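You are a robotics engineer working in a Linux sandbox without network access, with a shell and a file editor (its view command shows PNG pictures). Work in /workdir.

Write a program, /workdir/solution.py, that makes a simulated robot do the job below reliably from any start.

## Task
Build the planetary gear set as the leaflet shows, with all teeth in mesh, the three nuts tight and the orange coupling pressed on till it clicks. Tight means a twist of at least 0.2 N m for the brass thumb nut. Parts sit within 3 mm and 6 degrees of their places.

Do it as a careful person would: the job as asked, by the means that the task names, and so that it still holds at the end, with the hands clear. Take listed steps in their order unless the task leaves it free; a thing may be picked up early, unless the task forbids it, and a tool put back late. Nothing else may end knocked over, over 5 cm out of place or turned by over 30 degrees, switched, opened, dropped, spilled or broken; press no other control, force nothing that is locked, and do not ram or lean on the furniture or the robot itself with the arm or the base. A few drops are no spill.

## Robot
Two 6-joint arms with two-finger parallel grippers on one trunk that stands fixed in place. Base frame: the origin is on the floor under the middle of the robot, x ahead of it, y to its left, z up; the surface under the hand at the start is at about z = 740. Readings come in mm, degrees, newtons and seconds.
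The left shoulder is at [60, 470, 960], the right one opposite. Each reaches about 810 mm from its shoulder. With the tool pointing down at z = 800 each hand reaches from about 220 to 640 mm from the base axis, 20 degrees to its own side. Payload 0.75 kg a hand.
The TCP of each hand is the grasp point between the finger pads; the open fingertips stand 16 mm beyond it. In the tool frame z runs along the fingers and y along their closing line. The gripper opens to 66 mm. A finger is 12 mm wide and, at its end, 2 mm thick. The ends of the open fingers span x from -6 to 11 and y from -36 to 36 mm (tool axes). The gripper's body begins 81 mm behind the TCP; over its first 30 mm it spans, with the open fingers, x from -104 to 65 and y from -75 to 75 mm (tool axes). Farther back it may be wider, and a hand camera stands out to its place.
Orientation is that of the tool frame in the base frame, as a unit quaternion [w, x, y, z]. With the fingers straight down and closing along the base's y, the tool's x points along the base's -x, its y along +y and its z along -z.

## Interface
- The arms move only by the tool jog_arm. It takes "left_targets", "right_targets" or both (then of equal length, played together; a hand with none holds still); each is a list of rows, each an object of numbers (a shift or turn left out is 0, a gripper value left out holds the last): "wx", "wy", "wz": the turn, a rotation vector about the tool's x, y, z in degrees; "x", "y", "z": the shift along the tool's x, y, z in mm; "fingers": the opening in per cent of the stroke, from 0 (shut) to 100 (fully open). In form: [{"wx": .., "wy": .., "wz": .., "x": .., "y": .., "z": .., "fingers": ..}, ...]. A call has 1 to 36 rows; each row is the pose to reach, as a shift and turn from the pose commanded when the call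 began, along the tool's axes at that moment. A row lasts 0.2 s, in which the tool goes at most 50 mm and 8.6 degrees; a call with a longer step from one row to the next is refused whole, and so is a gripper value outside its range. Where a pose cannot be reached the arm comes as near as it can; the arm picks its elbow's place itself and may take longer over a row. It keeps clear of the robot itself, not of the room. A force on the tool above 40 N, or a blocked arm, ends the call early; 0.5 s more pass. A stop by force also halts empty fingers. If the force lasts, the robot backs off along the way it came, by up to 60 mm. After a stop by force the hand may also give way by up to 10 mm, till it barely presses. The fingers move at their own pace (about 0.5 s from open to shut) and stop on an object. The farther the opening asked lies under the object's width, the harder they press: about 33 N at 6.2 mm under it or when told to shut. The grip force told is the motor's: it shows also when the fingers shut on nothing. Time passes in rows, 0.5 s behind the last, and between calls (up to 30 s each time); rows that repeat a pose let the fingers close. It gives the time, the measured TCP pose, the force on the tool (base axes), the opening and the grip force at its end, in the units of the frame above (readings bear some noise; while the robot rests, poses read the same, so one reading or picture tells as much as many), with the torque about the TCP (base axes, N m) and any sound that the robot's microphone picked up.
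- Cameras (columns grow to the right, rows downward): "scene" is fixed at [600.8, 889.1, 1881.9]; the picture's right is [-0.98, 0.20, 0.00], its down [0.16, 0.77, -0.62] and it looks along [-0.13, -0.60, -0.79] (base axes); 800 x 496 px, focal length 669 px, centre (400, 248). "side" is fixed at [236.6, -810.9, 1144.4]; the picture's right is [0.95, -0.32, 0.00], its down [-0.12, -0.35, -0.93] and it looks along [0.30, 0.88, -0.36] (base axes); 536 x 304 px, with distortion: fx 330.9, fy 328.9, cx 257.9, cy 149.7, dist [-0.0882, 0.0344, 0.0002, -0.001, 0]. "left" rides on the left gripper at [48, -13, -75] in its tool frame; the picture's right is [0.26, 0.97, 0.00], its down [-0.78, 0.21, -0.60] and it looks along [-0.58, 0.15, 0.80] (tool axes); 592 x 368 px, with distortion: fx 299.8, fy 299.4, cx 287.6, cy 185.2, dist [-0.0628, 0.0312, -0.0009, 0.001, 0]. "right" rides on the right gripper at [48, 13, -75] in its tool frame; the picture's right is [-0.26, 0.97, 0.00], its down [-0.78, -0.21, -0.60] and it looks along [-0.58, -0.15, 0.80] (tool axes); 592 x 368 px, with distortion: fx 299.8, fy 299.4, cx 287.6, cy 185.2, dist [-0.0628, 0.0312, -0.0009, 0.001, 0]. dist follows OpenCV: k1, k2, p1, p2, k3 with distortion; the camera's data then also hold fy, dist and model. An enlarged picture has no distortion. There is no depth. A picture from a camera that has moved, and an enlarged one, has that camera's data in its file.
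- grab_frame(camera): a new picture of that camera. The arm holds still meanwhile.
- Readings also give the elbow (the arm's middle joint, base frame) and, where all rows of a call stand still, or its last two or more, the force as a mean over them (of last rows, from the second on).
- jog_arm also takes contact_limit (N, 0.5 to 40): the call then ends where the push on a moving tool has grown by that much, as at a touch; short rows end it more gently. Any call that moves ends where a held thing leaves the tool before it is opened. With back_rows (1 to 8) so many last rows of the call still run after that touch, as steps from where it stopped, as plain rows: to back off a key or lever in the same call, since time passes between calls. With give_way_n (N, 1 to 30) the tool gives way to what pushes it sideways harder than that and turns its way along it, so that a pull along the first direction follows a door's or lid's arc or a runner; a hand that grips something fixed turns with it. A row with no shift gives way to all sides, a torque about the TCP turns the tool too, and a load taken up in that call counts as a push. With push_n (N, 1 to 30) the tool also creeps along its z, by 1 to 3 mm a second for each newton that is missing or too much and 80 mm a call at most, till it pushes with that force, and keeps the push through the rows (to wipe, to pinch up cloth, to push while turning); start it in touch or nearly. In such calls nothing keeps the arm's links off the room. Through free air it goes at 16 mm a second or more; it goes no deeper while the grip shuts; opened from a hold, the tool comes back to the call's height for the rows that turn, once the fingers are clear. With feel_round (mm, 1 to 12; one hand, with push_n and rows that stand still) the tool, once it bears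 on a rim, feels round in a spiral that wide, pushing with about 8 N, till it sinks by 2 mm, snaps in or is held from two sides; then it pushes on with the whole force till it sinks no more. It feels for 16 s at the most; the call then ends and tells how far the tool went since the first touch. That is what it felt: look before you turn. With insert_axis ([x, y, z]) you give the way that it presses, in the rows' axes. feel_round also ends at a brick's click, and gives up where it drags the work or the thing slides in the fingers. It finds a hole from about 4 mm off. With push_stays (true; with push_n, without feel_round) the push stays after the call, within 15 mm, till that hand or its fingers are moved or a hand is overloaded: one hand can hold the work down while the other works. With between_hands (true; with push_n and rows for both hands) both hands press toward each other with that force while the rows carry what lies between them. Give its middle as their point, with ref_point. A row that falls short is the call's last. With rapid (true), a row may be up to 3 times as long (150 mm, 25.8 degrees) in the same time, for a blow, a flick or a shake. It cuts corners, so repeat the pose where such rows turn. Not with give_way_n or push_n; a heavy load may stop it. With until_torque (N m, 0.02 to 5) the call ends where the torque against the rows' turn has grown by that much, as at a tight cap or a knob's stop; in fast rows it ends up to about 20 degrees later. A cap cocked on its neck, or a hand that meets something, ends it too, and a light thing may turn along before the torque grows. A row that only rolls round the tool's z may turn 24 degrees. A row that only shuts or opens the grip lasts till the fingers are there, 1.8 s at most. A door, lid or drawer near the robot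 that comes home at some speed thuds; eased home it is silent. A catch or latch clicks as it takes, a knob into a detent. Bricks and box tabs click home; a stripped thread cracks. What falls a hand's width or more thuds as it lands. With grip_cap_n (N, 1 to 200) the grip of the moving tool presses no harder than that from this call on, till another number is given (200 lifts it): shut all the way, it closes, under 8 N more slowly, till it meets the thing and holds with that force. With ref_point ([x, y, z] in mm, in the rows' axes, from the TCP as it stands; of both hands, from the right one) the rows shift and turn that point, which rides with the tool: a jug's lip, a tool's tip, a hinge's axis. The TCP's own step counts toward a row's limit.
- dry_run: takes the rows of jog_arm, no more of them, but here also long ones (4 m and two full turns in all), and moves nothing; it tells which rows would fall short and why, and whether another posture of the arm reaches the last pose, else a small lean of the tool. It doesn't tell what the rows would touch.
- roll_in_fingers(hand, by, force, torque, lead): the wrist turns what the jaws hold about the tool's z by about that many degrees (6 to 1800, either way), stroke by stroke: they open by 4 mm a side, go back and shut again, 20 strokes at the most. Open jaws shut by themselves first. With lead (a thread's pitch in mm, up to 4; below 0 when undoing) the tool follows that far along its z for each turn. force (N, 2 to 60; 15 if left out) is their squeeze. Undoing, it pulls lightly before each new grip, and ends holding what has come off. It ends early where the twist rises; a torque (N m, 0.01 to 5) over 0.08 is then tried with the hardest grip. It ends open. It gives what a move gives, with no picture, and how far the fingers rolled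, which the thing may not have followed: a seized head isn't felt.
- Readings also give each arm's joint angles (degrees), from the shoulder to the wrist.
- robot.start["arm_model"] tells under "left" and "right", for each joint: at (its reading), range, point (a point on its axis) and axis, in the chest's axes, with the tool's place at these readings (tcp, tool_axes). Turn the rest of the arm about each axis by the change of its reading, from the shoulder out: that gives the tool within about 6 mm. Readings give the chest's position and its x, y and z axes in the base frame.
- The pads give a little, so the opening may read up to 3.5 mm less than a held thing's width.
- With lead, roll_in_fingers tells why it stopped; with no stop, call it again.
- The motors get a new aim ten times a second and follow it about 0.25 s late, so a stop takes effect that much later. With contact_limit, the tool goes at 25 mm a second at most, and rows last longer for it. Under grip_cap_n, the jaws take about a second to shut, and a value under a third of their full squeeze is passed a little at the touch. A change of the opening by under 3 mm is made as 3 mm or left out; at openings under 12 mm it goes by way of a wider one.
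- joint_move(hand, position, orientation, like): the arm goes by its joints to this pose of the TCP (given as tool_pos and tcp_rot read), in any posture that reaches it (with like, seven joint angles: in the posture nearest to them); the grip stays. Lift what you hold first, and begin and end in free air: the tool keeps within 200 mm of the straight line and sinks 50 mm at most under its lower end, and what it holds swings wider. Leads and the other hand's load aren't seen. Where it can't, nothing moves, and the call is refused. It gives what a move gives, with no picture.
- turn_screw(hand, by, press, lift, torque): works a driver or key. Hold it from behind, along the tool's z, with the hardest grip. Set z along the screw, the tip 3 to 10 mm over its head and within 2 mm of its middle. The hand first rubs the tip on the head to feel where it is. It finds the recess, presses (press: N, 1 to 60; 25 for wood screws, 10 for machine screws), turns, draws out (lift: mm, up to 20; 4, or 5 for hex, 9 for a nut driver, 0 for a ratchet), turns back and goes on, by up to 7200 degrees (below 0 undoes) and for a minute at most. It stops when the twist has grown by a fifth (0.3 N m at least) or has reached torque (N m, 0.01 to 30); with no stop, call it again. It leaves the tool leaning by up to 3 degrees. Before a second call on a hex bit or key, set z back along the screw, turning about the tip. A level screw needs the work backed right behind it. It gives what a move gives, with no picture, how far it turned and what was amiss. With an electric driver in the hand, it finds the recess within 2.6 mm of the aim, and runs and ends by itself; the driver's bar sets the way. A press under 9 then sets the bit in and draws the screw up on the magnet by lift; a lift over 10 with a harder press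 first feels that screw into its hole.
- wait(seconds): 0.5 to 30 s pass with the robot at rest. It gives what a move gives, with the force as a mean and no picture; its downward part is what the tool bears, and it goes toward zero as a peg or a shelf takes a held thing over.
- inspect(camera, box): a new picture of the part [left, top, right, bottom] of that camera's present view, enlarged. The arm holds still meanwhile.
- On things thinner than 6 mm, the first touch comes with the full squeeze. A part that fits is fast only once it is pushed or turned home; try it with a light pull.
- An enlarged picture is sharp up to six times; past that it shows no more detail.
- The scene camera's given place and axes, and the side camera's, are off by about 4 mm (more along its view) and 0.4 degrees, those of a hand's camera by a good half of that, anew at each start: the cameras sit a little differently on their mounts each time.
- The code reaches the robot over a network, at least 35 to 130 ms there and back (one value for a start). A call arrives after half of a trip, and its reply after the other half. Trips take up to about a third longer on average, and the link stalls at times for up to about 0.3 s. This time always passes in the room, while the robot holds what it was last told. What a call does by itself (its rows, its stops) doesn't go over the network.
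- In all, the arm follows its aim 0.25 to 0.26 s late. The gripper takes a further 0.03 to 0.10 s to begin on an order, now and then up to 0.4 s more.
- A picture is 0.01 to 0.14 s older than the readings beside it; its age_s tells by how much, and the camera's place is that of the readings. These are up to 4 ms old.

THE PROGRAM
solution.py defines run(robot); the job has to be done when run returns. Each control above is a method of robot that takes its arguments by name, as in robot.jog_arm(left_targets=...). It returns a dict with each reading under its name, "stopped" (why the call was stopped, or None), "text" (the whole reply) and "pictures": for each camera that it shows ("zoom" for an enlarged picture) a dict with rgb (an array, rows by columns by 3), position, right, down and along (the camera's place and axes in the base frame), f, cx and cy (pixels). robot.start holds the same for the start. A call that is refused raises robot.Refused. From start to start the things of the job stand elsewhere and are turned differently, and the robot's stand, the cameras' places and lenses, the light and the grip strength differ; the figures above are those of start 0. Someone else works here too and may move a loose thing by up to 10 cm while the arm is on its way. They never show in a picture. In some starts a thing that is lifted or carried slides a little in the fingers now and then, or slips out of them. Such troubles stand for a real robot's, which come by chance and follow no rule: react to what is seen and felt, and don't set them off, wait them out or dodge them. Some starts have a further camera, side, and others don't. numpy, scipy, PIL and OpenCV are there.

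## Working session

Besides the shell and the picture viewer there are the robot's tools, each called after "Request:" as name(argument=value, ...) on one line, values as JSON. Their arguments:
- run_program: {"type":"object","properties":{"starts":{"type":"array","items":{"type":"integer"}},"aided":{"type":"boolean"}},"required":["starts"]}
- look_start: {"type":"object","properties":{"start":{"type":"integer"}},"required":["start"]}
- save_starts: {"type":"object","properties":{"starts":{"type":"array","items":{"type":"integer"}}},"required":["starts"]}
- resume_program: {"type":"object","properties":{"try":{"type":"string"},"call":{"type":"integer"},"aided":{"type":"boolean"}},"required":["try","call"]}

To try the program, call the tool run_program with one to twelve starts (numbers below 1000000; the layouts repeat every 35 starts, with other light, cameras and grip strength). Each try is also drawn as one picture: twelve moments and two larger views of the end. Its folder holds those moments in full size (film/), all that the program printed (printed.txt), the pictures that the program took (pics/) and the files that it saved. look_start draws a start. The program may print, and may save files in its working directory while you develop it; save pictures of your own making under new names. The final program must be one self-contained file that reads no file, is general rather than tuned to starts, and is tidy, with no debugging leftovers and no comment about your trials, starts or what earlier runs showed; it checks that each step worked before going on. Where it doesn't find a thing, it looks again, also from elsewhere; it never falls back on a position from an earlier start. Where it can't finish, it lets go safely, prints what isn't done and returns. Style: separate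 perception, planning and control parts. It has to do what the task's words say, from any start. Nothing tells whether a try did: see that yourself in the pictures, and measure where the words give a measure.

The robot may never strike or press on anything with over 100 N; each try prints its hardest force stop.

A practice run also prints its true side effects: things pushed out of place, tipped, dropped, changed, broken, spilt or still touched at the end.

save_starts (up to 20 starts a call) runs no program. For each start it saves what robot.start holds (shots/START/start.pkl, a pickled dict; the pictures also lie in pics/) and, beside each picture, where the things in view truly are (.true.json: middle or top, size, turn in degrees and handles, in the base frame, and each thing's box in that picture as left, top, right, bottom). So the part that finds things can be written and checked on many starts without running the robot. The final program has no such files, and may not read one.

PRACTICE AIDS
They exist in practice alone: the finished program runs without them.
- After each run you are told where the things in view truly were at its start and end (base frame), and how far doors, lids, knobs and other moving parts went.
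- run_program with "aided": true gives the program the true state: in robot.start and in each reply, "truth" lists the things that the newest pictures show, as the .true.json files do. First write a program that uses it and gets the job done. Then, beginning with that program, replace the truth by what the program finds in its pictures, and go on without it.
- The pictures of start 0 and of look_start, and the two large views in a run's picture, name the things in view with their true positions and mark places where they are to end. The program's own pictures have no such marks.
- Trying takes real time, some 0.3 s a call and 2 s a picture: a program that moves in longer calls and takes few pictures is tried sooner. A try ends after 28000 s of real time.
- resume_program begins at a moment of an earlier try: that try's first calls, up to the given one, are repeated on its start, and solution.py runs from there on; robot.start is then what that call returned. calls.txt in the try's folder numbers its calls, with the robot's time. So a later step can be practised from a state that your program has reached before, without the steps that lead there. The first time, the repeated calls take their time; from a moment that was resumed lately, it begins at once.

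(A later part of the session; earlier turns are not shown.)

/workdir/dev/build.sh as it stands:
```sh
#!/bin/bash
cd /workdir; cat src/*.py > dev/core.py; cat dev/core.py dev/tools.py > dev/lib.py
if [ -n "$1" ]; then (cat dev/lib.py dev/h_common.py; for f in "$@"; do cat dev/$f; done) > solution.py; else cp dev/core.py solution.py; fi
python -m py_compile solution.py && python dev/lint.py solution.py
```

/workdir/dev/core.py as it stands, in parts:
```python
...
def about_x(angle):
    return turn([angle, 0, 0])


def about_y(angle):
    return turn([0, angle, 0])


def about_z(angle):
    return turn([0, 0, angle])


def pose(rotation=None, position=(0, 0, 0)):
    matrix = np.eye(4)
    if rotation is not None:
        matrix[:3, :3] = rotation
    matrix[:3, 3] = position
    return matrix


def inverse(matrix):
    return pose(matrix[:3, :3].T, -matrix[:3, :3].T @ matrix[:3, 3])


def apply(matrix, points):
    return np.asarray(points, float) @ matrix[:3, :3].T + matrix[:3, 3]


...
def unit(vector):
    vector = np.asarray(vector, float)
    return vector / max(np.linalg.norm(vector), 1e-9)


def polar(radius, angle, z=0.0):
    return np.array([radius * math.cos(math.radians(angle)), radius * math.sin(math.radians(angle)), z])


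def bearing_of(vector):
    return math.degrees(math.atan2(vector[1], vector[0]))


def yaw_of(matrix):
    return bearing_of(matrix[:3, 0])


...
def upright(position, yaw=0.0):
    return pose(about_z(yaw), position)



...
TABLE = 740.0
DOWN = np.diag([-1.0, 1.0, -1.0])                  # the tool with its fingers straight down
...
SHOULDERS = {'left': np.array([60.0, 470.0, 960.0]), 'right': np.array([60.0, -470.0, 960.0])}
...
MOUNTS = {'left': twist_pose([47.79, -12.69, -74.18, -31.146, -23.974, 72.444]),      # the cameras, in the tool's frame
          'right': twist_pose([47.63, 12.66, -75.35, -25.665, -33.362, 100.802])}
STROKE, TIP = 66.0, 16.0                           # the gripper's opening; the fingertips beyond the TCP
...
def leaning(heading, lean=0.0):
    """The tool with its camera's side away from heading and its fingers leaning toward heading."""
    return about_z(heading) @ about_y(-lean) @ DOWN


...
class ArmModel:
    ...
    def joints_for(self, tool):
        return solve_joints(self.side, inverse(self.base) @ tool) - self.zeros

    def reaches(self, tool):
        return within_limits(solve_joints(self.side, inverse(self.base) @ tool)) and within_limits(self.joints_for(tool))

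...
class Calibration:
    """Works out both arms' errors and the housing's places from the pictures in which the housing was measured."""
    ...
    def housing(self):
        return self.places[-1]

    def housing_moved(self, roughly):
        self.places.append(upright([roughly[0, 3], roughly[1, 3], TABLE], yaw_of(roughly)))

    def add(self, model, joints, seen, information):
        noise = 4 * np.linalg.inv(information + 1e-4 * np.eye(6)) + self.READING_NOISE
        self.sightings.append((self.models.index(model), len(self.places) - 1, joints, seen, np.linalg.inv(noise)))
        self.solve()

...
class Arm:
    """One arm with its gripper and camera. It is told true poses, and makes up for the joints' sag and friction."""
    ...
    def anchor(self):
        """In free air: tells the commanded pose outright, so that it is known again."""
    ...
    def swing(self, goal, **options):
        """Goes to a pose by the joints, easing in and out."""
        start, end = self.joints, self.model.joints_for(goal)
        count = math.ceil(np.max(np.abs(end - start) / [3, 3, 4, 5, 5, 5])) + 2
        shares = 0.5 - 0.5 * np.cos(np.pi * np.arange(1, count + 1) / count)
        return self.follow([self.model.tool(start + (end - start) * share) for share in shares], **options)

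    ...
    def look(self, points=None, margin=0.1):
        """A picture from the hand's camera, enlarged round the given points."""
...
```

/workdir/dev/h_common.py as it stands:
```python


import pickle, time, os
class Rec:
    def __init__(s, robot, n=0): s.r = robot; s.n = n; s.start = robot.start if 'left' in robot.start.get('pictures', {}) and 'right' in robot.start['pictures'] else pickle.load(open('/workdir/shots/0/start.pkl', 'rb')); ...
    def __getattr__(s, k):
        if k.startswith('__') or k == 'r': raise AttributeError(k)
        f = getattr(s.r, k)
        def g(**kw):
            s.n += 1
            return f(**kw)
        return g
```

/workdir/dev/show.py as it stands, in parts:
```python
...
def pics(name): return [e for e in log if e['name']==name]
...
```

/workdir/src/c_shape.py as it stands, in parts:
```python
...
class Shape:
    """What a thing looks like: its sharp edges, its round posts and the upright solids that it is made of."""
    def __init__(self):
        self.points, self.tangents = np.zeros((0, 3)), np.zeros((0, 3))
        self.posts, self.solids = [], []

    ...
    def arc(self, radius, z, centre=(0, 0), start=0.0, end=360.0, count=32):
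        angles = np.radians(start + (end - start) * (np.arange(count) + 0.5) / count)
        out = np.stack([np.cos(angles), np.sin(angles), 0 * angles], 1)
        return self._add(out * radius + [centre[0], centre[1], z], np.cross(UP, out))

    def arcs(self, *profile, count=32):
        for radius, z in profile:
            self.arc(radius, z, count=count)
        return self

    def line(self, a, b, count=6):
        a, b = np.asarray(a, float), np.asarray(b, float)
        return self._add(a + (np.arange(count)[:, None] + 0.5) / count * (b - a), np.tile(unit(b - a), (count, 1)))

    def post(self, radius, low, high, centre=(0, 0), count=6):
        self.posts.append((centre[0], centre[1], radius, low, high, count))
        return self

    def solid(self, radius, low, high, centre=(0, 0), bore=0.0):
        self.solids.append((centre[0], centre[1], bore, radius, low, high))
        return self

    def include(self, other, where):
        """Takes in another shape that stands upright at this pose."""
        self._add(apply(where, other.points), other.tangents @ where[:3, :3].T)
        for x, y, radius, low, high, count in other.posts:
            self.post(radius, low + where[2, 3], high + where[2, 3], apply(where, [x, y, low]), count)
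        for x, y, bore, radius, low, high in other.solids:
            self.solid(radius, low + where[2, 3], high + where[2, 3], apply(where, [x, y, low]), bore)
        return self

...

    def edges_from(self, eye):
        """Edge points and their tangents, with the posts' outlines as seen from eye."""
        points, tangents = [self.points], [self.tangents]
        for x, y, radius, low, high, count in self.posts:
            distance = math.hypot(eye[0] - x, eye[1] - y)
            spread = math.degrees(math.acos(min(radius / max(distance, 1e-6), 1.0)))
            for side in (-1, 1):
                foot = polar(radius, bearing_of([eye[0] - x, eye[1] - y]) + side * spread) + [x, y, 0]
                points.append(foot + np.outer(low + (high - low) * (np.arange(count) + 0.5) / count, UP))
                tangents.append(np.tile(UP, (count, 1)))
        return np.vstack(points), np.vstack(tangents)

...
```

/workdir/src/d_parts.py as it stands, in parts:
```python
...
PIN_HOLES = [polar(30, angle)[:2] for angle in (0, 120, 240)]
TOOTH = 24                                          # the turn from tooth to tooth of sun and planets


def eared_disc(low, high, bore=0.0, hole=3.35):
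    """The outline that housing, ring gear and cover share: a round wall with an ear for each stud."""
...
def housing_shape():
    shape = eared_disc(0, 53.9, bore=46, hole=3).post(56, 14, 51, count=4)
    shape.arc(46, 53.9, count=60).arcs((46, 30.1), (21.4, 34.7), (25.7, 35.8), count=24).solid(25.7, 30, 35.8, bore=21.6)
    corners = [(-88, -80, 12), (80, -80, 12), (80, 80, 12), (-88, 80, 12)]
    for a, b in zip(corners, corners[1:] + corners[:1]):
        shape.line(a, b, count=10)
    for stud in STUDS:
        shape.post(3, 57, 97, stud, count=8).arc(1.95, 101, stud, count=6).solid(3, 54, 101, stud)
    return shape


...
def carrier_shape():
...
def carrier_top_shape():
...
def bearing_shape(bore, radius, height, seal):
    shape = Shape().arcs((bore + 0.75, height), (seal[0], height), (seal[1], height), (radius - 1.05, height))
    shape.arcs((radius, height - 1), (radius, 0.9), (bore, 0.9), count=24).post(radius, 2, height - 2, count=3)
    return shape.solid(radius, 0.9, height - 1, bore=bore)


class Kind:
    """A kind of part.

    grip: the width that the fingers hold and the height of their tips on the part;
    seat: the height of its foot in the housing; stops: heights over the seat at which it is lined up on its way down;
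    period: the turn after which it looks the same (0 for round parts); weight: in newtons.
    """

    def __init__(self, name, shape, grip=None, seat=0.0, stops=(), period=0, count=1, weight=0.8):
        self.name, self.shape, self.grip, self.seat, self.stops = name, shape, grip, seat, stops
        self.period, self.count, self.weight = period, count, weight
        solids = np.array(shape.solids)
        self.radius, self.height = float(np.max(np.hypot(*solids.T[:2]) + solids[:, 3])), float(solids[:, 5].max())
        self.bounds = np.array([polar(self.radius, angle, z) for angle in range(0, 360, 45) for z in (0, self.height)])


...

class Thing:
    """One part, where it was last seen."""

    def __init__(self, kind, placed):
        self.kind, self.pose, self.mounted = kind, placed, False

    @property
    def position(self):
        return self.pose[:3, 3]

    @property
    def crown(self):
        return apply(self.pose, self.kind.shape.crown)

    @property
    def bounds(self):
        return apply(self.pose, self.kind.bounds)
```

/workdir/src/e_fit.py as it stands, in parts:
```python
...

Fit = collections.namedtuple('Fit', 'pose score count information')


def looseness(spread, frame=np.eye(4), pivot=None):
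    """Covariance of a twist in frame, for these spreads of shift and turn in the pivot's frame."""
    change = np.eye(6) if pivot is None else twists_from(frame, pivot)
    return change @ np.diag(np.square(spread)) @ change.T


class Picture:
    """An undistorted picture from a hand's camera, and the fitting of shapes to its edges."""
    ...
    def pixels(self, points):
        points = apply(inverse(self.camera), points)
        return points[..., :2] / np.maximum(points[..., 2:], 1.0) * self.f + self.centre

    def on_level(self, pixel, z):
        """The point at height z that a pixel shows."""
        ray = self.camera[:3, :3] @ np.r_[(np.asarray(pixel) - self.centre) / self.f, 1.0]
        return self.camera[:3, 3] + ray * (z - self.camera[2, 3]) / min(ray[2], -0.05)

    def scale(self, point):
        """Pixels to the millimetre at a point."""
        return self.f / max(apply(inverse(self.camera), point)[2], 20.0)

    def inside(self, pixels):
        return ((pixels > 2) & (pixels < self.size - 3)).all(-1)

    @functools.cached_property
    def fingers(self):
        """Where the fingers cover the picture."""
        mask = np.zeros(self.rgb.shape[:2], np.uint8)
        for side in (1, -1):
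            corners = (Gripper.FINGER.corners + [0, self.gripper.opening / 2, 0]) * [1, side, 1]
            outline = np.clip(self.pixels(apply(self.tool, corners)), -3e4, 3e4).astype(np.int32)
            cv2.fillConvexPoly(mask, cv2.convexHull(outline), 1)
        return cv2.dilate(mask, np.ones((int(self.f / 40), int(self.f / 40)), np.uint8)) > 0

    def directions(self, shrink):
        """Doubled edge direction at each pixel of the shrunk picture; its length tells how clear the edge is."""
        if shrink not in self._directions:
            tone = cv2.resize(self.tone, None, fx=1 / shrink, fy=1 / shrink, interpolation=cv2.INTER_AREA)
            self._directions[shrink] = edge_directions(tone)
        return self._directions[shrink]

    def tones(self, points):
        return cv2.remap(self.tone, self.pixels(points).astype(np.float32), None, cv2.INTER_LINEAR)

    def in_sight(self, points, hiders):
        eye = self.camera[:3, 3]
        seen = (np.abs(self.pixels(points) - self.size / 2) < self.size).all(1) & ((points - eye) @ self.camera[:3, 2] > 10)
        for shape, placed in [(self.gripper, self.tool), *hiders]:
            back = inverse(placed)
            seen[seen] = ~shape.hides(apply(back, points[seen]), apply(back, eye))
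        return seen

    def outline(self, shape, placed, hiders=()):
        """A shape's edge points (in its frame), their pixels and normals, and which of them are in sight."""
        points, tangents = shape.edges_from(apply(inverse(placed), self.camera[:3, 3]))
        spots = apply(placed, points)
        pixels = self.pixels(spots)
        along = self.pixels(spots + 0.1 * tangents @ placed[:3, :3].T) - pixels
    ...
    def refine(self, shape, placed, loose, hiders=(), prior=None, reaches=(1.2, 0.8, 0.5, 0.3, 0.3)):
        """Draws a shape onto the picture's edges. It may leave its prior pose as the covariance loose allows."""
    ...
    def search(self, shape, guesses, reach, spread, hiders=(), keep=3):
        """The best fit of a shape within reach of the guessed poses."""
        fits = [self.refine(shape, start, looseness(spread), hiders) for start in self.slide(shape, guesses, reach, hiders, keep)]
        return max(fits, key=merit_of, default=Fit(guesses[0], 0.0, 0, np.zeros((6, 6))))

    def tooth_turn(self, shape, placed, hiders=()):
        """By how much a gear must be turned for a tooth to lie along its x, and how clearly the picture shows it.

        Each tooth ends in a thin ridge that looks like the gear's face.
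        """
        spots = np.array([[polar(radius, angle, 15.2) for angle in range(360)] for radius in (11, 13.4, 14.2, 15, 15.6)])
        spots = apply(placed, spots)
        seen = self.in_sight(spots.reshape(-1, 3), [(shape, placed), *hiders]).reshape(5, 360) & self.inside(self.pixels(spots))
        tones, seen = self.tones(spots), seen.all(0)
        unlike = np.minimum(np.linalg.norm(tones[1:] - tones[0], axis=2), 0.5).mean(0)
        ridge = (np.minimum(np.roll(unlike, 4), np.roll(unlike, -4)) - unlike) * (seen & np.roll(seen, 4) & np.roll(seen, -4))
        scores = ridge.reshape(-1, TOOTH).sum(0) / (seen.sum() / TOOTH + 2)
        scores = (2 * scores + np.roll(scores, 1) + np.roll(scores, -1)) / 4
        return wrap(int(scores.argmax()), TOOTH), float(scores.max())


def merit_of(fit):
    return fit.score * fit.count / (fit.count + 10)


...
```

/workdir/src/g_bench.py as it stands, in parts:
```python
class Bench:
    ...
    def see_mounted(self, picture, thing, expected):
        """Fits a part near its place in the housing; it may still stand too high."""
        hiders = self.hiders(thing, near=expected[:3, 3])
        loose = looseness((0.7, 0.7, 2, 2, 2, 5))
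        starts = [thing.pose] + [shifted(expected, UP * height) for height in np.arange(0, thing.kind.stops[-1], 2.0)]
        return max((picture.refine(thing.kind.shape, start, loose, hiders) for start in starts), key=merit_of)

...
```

View /workdir/v/a.png

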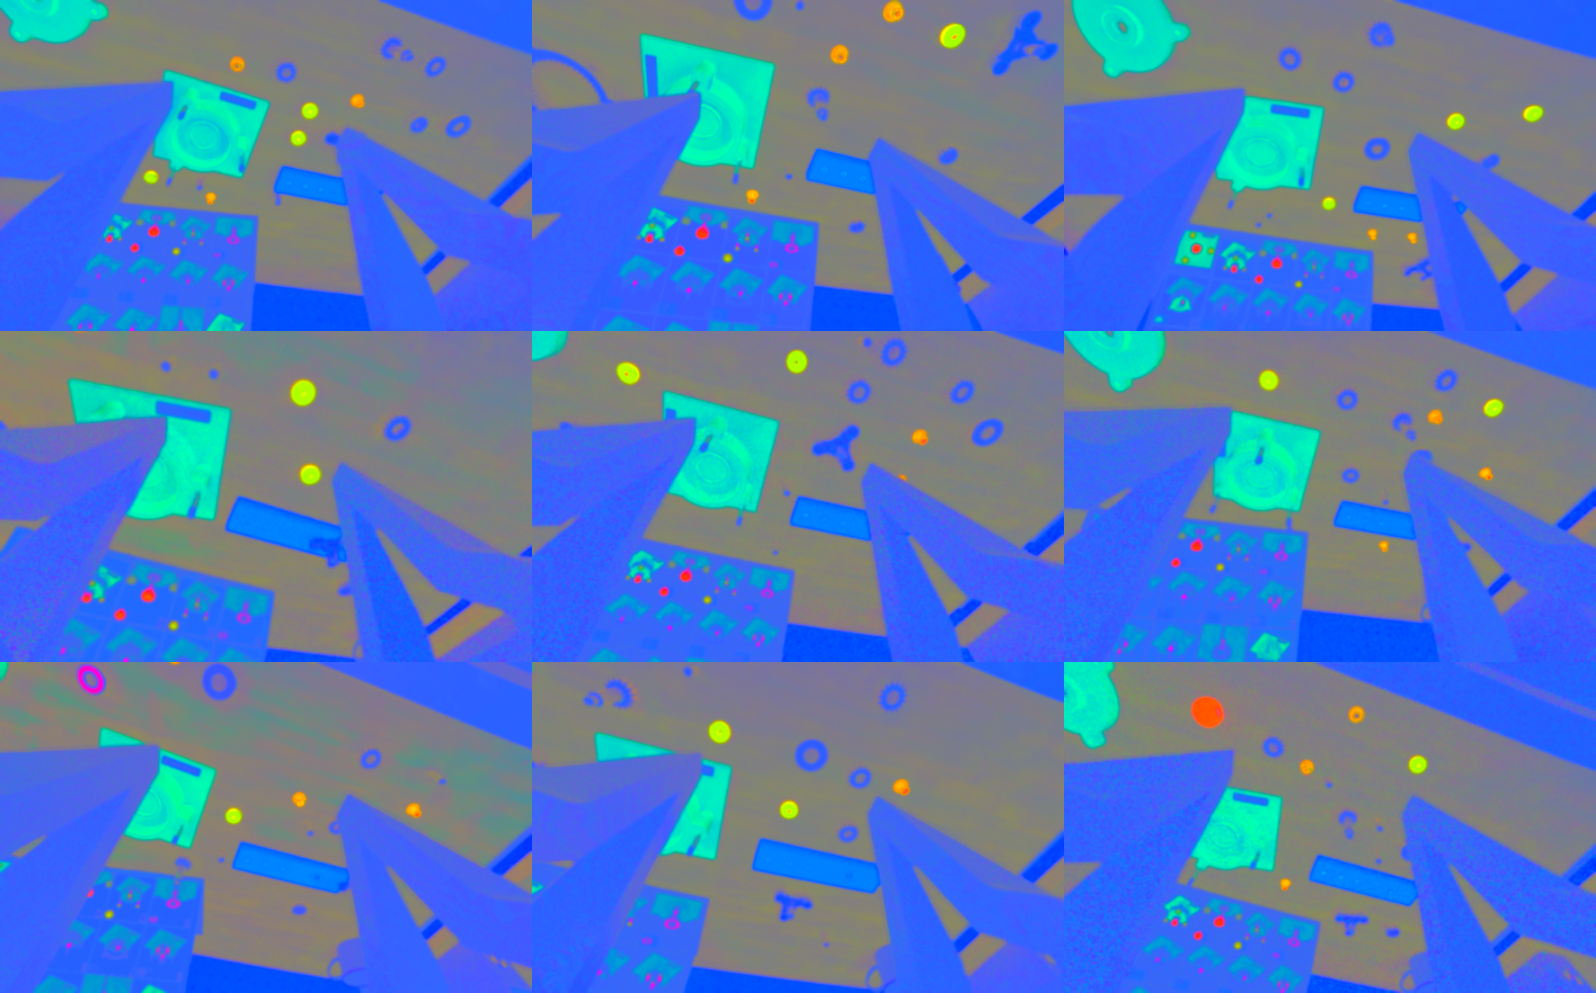

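```bash
cd /workdir; cp -r src /tmp/src_old; python - <<'E'
p='src/c_shape.py'; s=open(p).read()
s=s.replace("self.posts, self.solids = [], []","self.posts, self.solids, self.slabs = [], [], []")
s=s.replace('''    def include(self''','''    def slab(self, x0, x1, y0, y1, high):
        corners = [(x0, y0, high), (x1, y0, high), (x1, y1, high), (x0, y1, high)]
        for a, b in zip(corners, corners[1:] + corners[:1]):
            self.line(a, b, count=10)
        self.slabs.append((x0, x1, y0, y1, high))
        return self

    def include(self''')
a=s.index("    @functools.cached_property\n    def crown"); b=s.index("    def edges_from")
s=s[:a]+'''    @functools.cached_property
    def crown(self):
        """Points all over the tops of the solids and slabs."""
        discs = [polar(ring, angle, high) + [x, y, 0] for x, y, bore, radius, _, high in self.solids
                 for ring in np.linspace(radius, bore, math.ceil((radius - bore) / 7) + 1)
                 for angle in np.linspace(0, 360, int(ring * 1.5) + 2)[1:]]
        flats = [(x, y, high) for x0, x1, y0, y1, high in self.slabs
                 for x in np.linspace(x0, x1, int((x1 - x0) / 8)) for y in np.linspace(y0, y1, int((y1 - y0) / 8))]
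        return np.array(discs + flats)

    @functools.cached_property
    def faces(self):
        """Points well within the tops of the solids and slabs."""
        discs = [polar((radius + bore) / 2, angle, high) + [x, y, 0] for x, y, bore, radius, _, high in self.solids
                 for angle in np.linspace(0, 360, int(radius + bore) + 4)[1:]]
        flats = [(x, y, high) for x0, x1, y0, y1, high in self.slabs for x in np.linspace(x0 + 5, x1 - 5, 12) for y in (y0 + 5, y1 - 5)]
        return np.array(discs + flats)

    @functools.cached_property
    def hulls(self):
        """The corners of each solid and slab."""
        return ([np.array([polar(radius, angle, z) + [x, y, 0] for angle in range(0, 360, 20) for z in (low, high)])
                 for x, y, _, radius, low, high in self.solids]
                + [np.array(list(itertools.product((x0, x1), (y0, y1), (0, high))), float) for x0, x1, y0, y1, high in self.slabs])

'''+s[b:]
open(p,'w').write(s)

p='src/d_parts.py'; s=open(p).read()
s=s.replace('''    corners = [(-88, -80, 12), (80, -80, 12), (80, 80, 12), (-88, 80, 12)]
    for a, b in zip(corners, corners[1:] + corners[:1]):
        shape.line(a, b, count=10)
''','''    shape.slab(-88, 80, -80, 80, 12)
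''')
a=s.index("class Kind:"); b=s.index("class Thing:")
s=s[:a]+'''def pin_shape():
    return Shape().arcs((3.55, 33), (5, 30.8), (5, 1.5), count=24).post(5, 3, 29, count=10).solid(5, 1.5, 30.8).solid(3.55, 0, 33)


def bush_shape():
    shape = Shape().arcs((5.35, 17.1), (7.2, 16.6), (11, 1.6)).post(7.2, 3, 15, count=5)
    return shape.solid(7.2, 0, 16.6, bore=5.3).solid(11, 0, 1.6, bore=7)


def planet_shape():
    shape = Shape().arcs((8.25, 15.2), (12.4, 15.2), count=40).arc(7.45, 1.7, count=16)
    return shape.solid(12.4, 0, 15.2, bore=7.6).solid(17, 0, 12, bore=13)


def ring_shape():
    return eared_disc(0, 18, bore=47.4).arc(47.4, 18, count=60).solid(48, 0, 15, bore=43.6)


def sun_shape():
    shape = Shape().arcs((3.1, 70.9), (4.7, 68.6), (6.4, 59.8), (7.4, 58.4), (8.5, 20.8), count=20).arc(12.4, 15.1, count=40)
    shape.post(7.4, 23, 57, count=8).solid(3.1, 68, 70.9).solid(4.7, 58, 68.6).solid(7.4, 20, 58.4).solid(8.5, 15, 20.8)
    return shape.solid(12.4, 0, 15.1).solid(17, 0, 12, bore=13)


def cover_shape():
    shape = eared_disc(0, 19.3).arcs((8.95, 27.2), (17.7, 31.2), (22.9, 31.6)).arc(23, 19.4, count=20)
    return shape.solid(23, 19, 31.6, bore=17.8).solid(18, 19, 27.2, bore=9)


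def nut_shape():
    shape = Shape().arcs((3.35, 15), (12, 15), count=36).post(12.9, 2, 13, count=4)
    return shape.solid(12.9, 1, 14, bore=3.3).solid(12, 0, 15, bore=3.3)


def coupling_shape():
    shape = Shape().arcs((16.75, 29), (18.75, 27), (18.75, 17), count=40).post(18.75, 18, 26, count=3)
    return shape.solid(16.75, 27, 29).solid(18.75, 17, 27).solid(11, 0, 17)


class Kind:
    """A kind of thing.

    grip: the width that the fingers hold and the height of their tips on the part;
    seat: the height of its foot in the housing;
    catches: the heights over its seat at which it may catch on its way down;
    period: the turn after which it looks the same (0 for round parts); weight: in newtons.
    """

    def __init__(self, name, shape, colour, grip=None, seat=0.0, catches=(), period=0, count=1, weight=0.8):
        self.name, self.shape, self.colour, self.grip, self.seat, self.catches = name, shape, colour, grip, seat, catches
        self.period, self.count, self.weight = period, count, weight
        self.radius, self.height = float(np.linalg.norm(shape.crown[:, :2], axis=1).max()), float(shape.crown[:, 2].max())
        self.bounds = np.array([polar(self.radius, angle, z) for angle in range(0, 360, 45) for z in (0, self.height)])


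BARE, GREY, GREEN, BLUE, WARM = range(5)            # colours; BARE is the table's
HOUSING = Kind('gear housing', housing_shape(), GREEN, (10, 42), period=360, weight=0)
PARTS_BLOCK = Kind('parts block', Shape().slab(-110, 110, -25, 25, 16), BLUE, period=180)
LARGE_BEARING = Kind('large bearing', bearing_shape(10, 21, 12, (13.3, 17.8)), GREY, (42, 6.5), 30, (5.8,))
CARRIER = Kind('planet carrier', carrier_shape(), GREY, (12, 29), 31, (11,), period=120, weight=1.9)
PIN = Kind('planet pin', pin_shape(), GREY, (10, 20), 46.5, (7.6,), count=3)
BUSH = Kind('bronze bush', bush_shape(), WARM, (14.4, 7), 54.2, (25,), count=3)
PLANET = Kind('planet gear', planet_shape(), GREY, (33, 4), 56, (23, 15.4), count=3)
RING = Kind('ring gear', ring_shape(), GREY, (12, 5), 54, (47, 17.5), period=120, weight=5.8)
SUN = Kind('sun gear shaft', sun_shape(), GREY, (14.8, 34), 55.4, (18.8, 15), weight=1.8)
CARRIER_TOP = Kind('carrier top', carrier_top_shape(), GREY, (30, 4.2), 71.4, (55, 7.7), period=120)
COVER = Kind('housing cover', cover_shape(), GREEN, (46, 22), 71.5, (40, 29), period=120, weight=3.4)
SMALL_BEARING = Kind('small bearing', bearing_shape(7.5, 17.5, 11, (10.55, 14.65)), WARM, (35, 5.3), 99.2, (28, 17))
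NUT = Kind('thumb nut', nut_shape(), WARM, (25.5, 4), 90.9, (10.2,), count=3)
COUPLING = Kind('orange coupling', coupling_shape(), WARM, (37.5, 17), 114.4, (12.2,))
LEAFLET = [LARGE_BEARING, CARRIER, PIN, BUSH, PLANET, RING, SUN, CARRIER_TOP, COVER, SMALL_BEARING, NUT, COUPLING]


'''+s[b:]
s=s.replace("TOOTH = 24                                          # the turn from tooth to tooth of sun and planets\n","")
open(p,'w').write(s)

p='src/e_fit.py'; s=open(p).read()
a=s.index("    def tooth_turn"); b=s.index("def merit_of")
s=s[:a].rstrip()+"\n\n\n"+s[b:]
a=s.index("    def tones(self"); b=s.index("    def in_sight")
s=s[:a]+'''    @functools.cached_property
    def colours(self):
        """The colour of each pixel, judged against the table's."""
        hue = self.tone[..., [0, 2]] - self.tone[..., 1:2]
        wood = (np.abs(hue - WOOD).max(2) < 0.13) & (self.tone[..., 1] > 4.3)
        hue = hue - (np.median(hue[wood], axis=0) if wood.mean() > 0.05 else WOOD)
        nearest = np.argmin([np.square(hue - np.float32(sample)).sum(2) for _, sample in HUES], axis=0)
        return np.array([colour for colour, _ in HUES], np.uint8)[nearest]

    def sample(self, image, points):
        columns, rows = np.clip(np.round(self.pixels(points)), 0, self.size - 1).astype(int).T
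        return image[rows, columns]

    def covered(self, things, margin):
        """Where these things, and margin round them, cover the picture."""
        mask = np.zeros(self.rgb.shape[:2], np.uint8)
        for thing in things:
            if (thing.position - self.camera[:3, 3]) @ self.camera[:3, 2] > 50:
                for hull in thing.kind.shape.hulls:
                    outline = cv2.convexHull(np.clip(self.pixels(apply(thing.pose, hull)), -3e4, 3e4).astype(np.int32))
                    cv2.fillConvexPoly(mask, outline, 1)
                    cv2.polylines(mask, [outline], True, 1, int(2 * margin * self.scale(thing.position)) + 1)
        return mask > 0

'''+s[b:]
s=s.replace('''Fit = collections.namedtuple('Fit', 'pose score count information')
''','''Fit = collections.namedtuple('Fit', 'pose score count information')
WOOD = np.float32([0.15, -0.26])                    # a hue: the logarithms of red and of blue over green
HUES = [(BARE, (0, 0)), (GREY, (-0.14, 0.23)), (GREEN, (-0.65, 0.1)), (BLUE, (-0.6, 0.65)),
        (WARM, (0.08, -0.5)), (WARM, (0.3, -0.3)), (WARM, (0.45, 0.15))]         # counted from the table's hue
''')
open(p,'w').write(s)
E
cat > src/h_find.py <<'E'


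Patch = collections.namedtuple('Patch', 'area colour pixel radius')


def patches(picture, known):
    """The whole patches of one colour on the table that none of the known things accounts for, largest first."""
    explained = picture.covered(known, 4.0)
    blind = cv2.copyMakeBorder(picture.fingers[2:-2, 2:-2].astype(np.uint8), 2, 2, 2, 2, cv2.BORDER_CONSTANT, value=1) > 0
    found = []
    for colour in (GREY, GREEN, BLUE, WARM):
        mask = ((picture.colours == colour) & ~explained & ~blind).astype(np.uint8)
        mask = cv2.morphologyEx(cv2.morphologyEx(mask, cv2.MORPH_OPEN, np.ones((2, 2))), cv2.MORPH_CLOSE, np.ones((5, 5)))
        count, labels, stats, _ = cv2.connectedComponentsWithStats(mask)
        for label, (left, top, width, height, area) in enumerate(stats[1:count], 1):
            pixel = np.array([left + width / 2, top + height / 2])
            spot = picture.on_level(pixel, TABLE + 10)
            scale = picture.scale(spot)
            if area / scale ** 2 < 12 or max(width, height) / scale > 280 or not in_work_area(spot):
                continue
            rim = cv2.dilate((labels == label).astype(np.uint8), np.ones((9, 9))) > (labels == label)
            if not blind[rim].any() and ((picture.colours == BARE) | explained)[rim].mean() > 0.3:
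                found.append(Patch(area / scale ** 2, colour, pixel, math.hypot(width, height) / scale / 2.4))
    return sorted(found, key=lambda patch: -patch.area)


def in_work_area(point):
    return point[0] > 150 and min(np.linalg.norm((point - shoulder)[:2]) for shoulder in SHOULDERS.values()) < 830


def green_spots(picture):
    """The middles of the widest green patches in a picture, widest first."""
    depth, spots = cv2.distanceTransform((picture.colours == GREEN).astype(np.uint8), cv2.DIST_L2, 3), []
    for _ in range(3):
        _, width, _, pixel = cv2.minMaxLoc(depth)
        spot = picture.on_level(pixel, TABLE + 30)
        cv2.circle(depth, pixel, int(100 * picture.scale(spot)), 0.0, -1)
        if width > 15 * picture.scale(spot):
            spots.append(spot)
    return spots


def fit_housing(picture, guess, reach, turns):
    """The housing in a picture whose camera's place may be off by centimetres and degrees."""
    spread = (20, 20, 20, 5, 5, 10)
    fit = picture.search(HOUSING.shape, [guess @ pose(about_z(angle)) for angle in turns], reach, spread, keep=5)
    starts = [fit.pose @ pose(about_z(angle)) for angle in ((0, 120, 240) if len(turns) > 20 else (0,))]
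    return max((picture.refine(HOUSING.shape, start, looseness(spread), reaches=(5, 4, 3, 2, 1.5, 1, 0.5, 0.3))
                for start in starts), key=merit_of)


def colour_share(picture, kind, placed, hiders=()):
    """How much of a thing's top faces, as far as they are in sight, differs from the table; None if they are hidden."""
    points = apply(placed, kind.shape.faces)
    seen = picture.in_sight(points, [(kind.shape, placed), *hiders]) & picture.inside(picture.pixels(points))
    return float(np.mean(picture.sample(picture.colours, points[seen]) != BARE)) if seen.sum() > max(3, len(seen) / 5) else None
E
cat > dev/s1.py <<'E'
def viewpoint(arm, point, distance, lean=0, swing=0, roll=0, bank=0):
    heading = bearing_of(point - SHOULDERS[arm.side])
    for extra in range(0, 70, 4):
        for k in (1, 0.7, 0.4):
            R = about_z(heading + swing * k) @ about_x(bank) @ about_y(-(lean + extra)) @ DOWN @ about_z(roll)
            eye = point - R @ unit([-0.36, 0, 0.93]) * distance
            T = pose(R, eye - R @ MOUNTS[arm.side][:3, 3])
            if arm.model.reaches(T) and arm.model.joints_for(T)[2] > 26: return T
def ball(p, r): return np.array(p) + r * np.vstack([np.eye(3), -np.eye(3)])
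def park(arm):
    sg = 1 if arm.side == 'left' else -1
    arm.swing(pose(leaning(-10 * sg, 0), SHOULDERS[arm.side] + polar(270, -10 * sg, 20)), opening=STROKE)
def run(robot):
    R = Rec(robot); arms = {k: Arm(R, k) for k in ('left', 'right')}; cal = Calibration([a.model for a in arms.values()]); out = dict(tiles=[], close=[])
    for a in arms.values(): a.anchor(); park(a)
    for a in (arms['right'], arms['left']):
        a.swing(viewpoint(a, cal.housing[:3, 3] if cal.places else np.array([490, 0, TABLE]), 340)); wide = a.look()
        for spot in green_spots(wide):
            pic = a.look(ball(spot, 115), 0); t0 = time.time(); f = fit_housing(pic, upright([*spot[:2], TABLE]), 60, range(0, 360, 5)); print(a.side, 'spot', spot, '%.2f n%d %.1fs' % (f.score, f.count, time.time() - t0), yaw_of(f.pose))
            if f.score > 0.5: break
        if not cal.places: cal.housing_moved(f.pose)
        cal.add(a.model, pic.joints, inverse(pic.camera) @ f.pose, f.information); sc = []
        for i, (d, lean, sw, roll, bank) in enumerate([(260, 20, 35, 30, 0), (260, 10, -35, -30, 0), (230, 0, 0, 50, -15), (230, 0, 0, -50, 15), (250, 35, 0, 0, 0)]):
            H = cal.housing; a.swing(viewpoint(a, H[:3, 3] + [0, 0, 50], d, lean, sw, roll, bank))
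            pic = a.look(ball(H[:3, 3] + [0, 0, 45], 95), 0.15 if i < 2 else 0.05)
            f = fit_housing(pic, H, 35 if i < 2 else 15, (-4, 0, 4)); sc.append(f.score)
            if f.score > 0.4: cal.add(a.model, pic.joints, inverse(pic.camera) @ f.pose, f.information)
        print(np.array(sc), cal.housing[:3, 3], yaw_of(cal.housing))
        sg = 1 if a.side == 'left' else -1
        for r, ang in ((600, -42), (610, 8), (330, -15)):
            a.swing(viewpoint(a, SHOULDERS[a.side] * [1, 1, 0] + polar(r, ang * sg, TABLE), 380, -12)); pics = [a.look()]
            for x in (0, 148, 296):
                rep = R.inspect(camera=a.side, box=[x, 10, x + 296, 194]); pics.append(Picture(rep['pictures']['zoom'], a.model, a.width))
            out['tiles'].append([(a.side, R.n - 3 + i) for i in range(4)])
        park(a)
    out['errors'] = [a.model.errors for a in arms.values()]; out['housing'] = cal.housing; pickle.dump(out, open('survey.pkl', 'wb')); print(a.reply['t'])
E
sed -i 's/kind.stops\[-1\]/kind.catches[0] + 5/' src/g_bench.py; dev/build.sh s1.py
```

```text
(no output)
```

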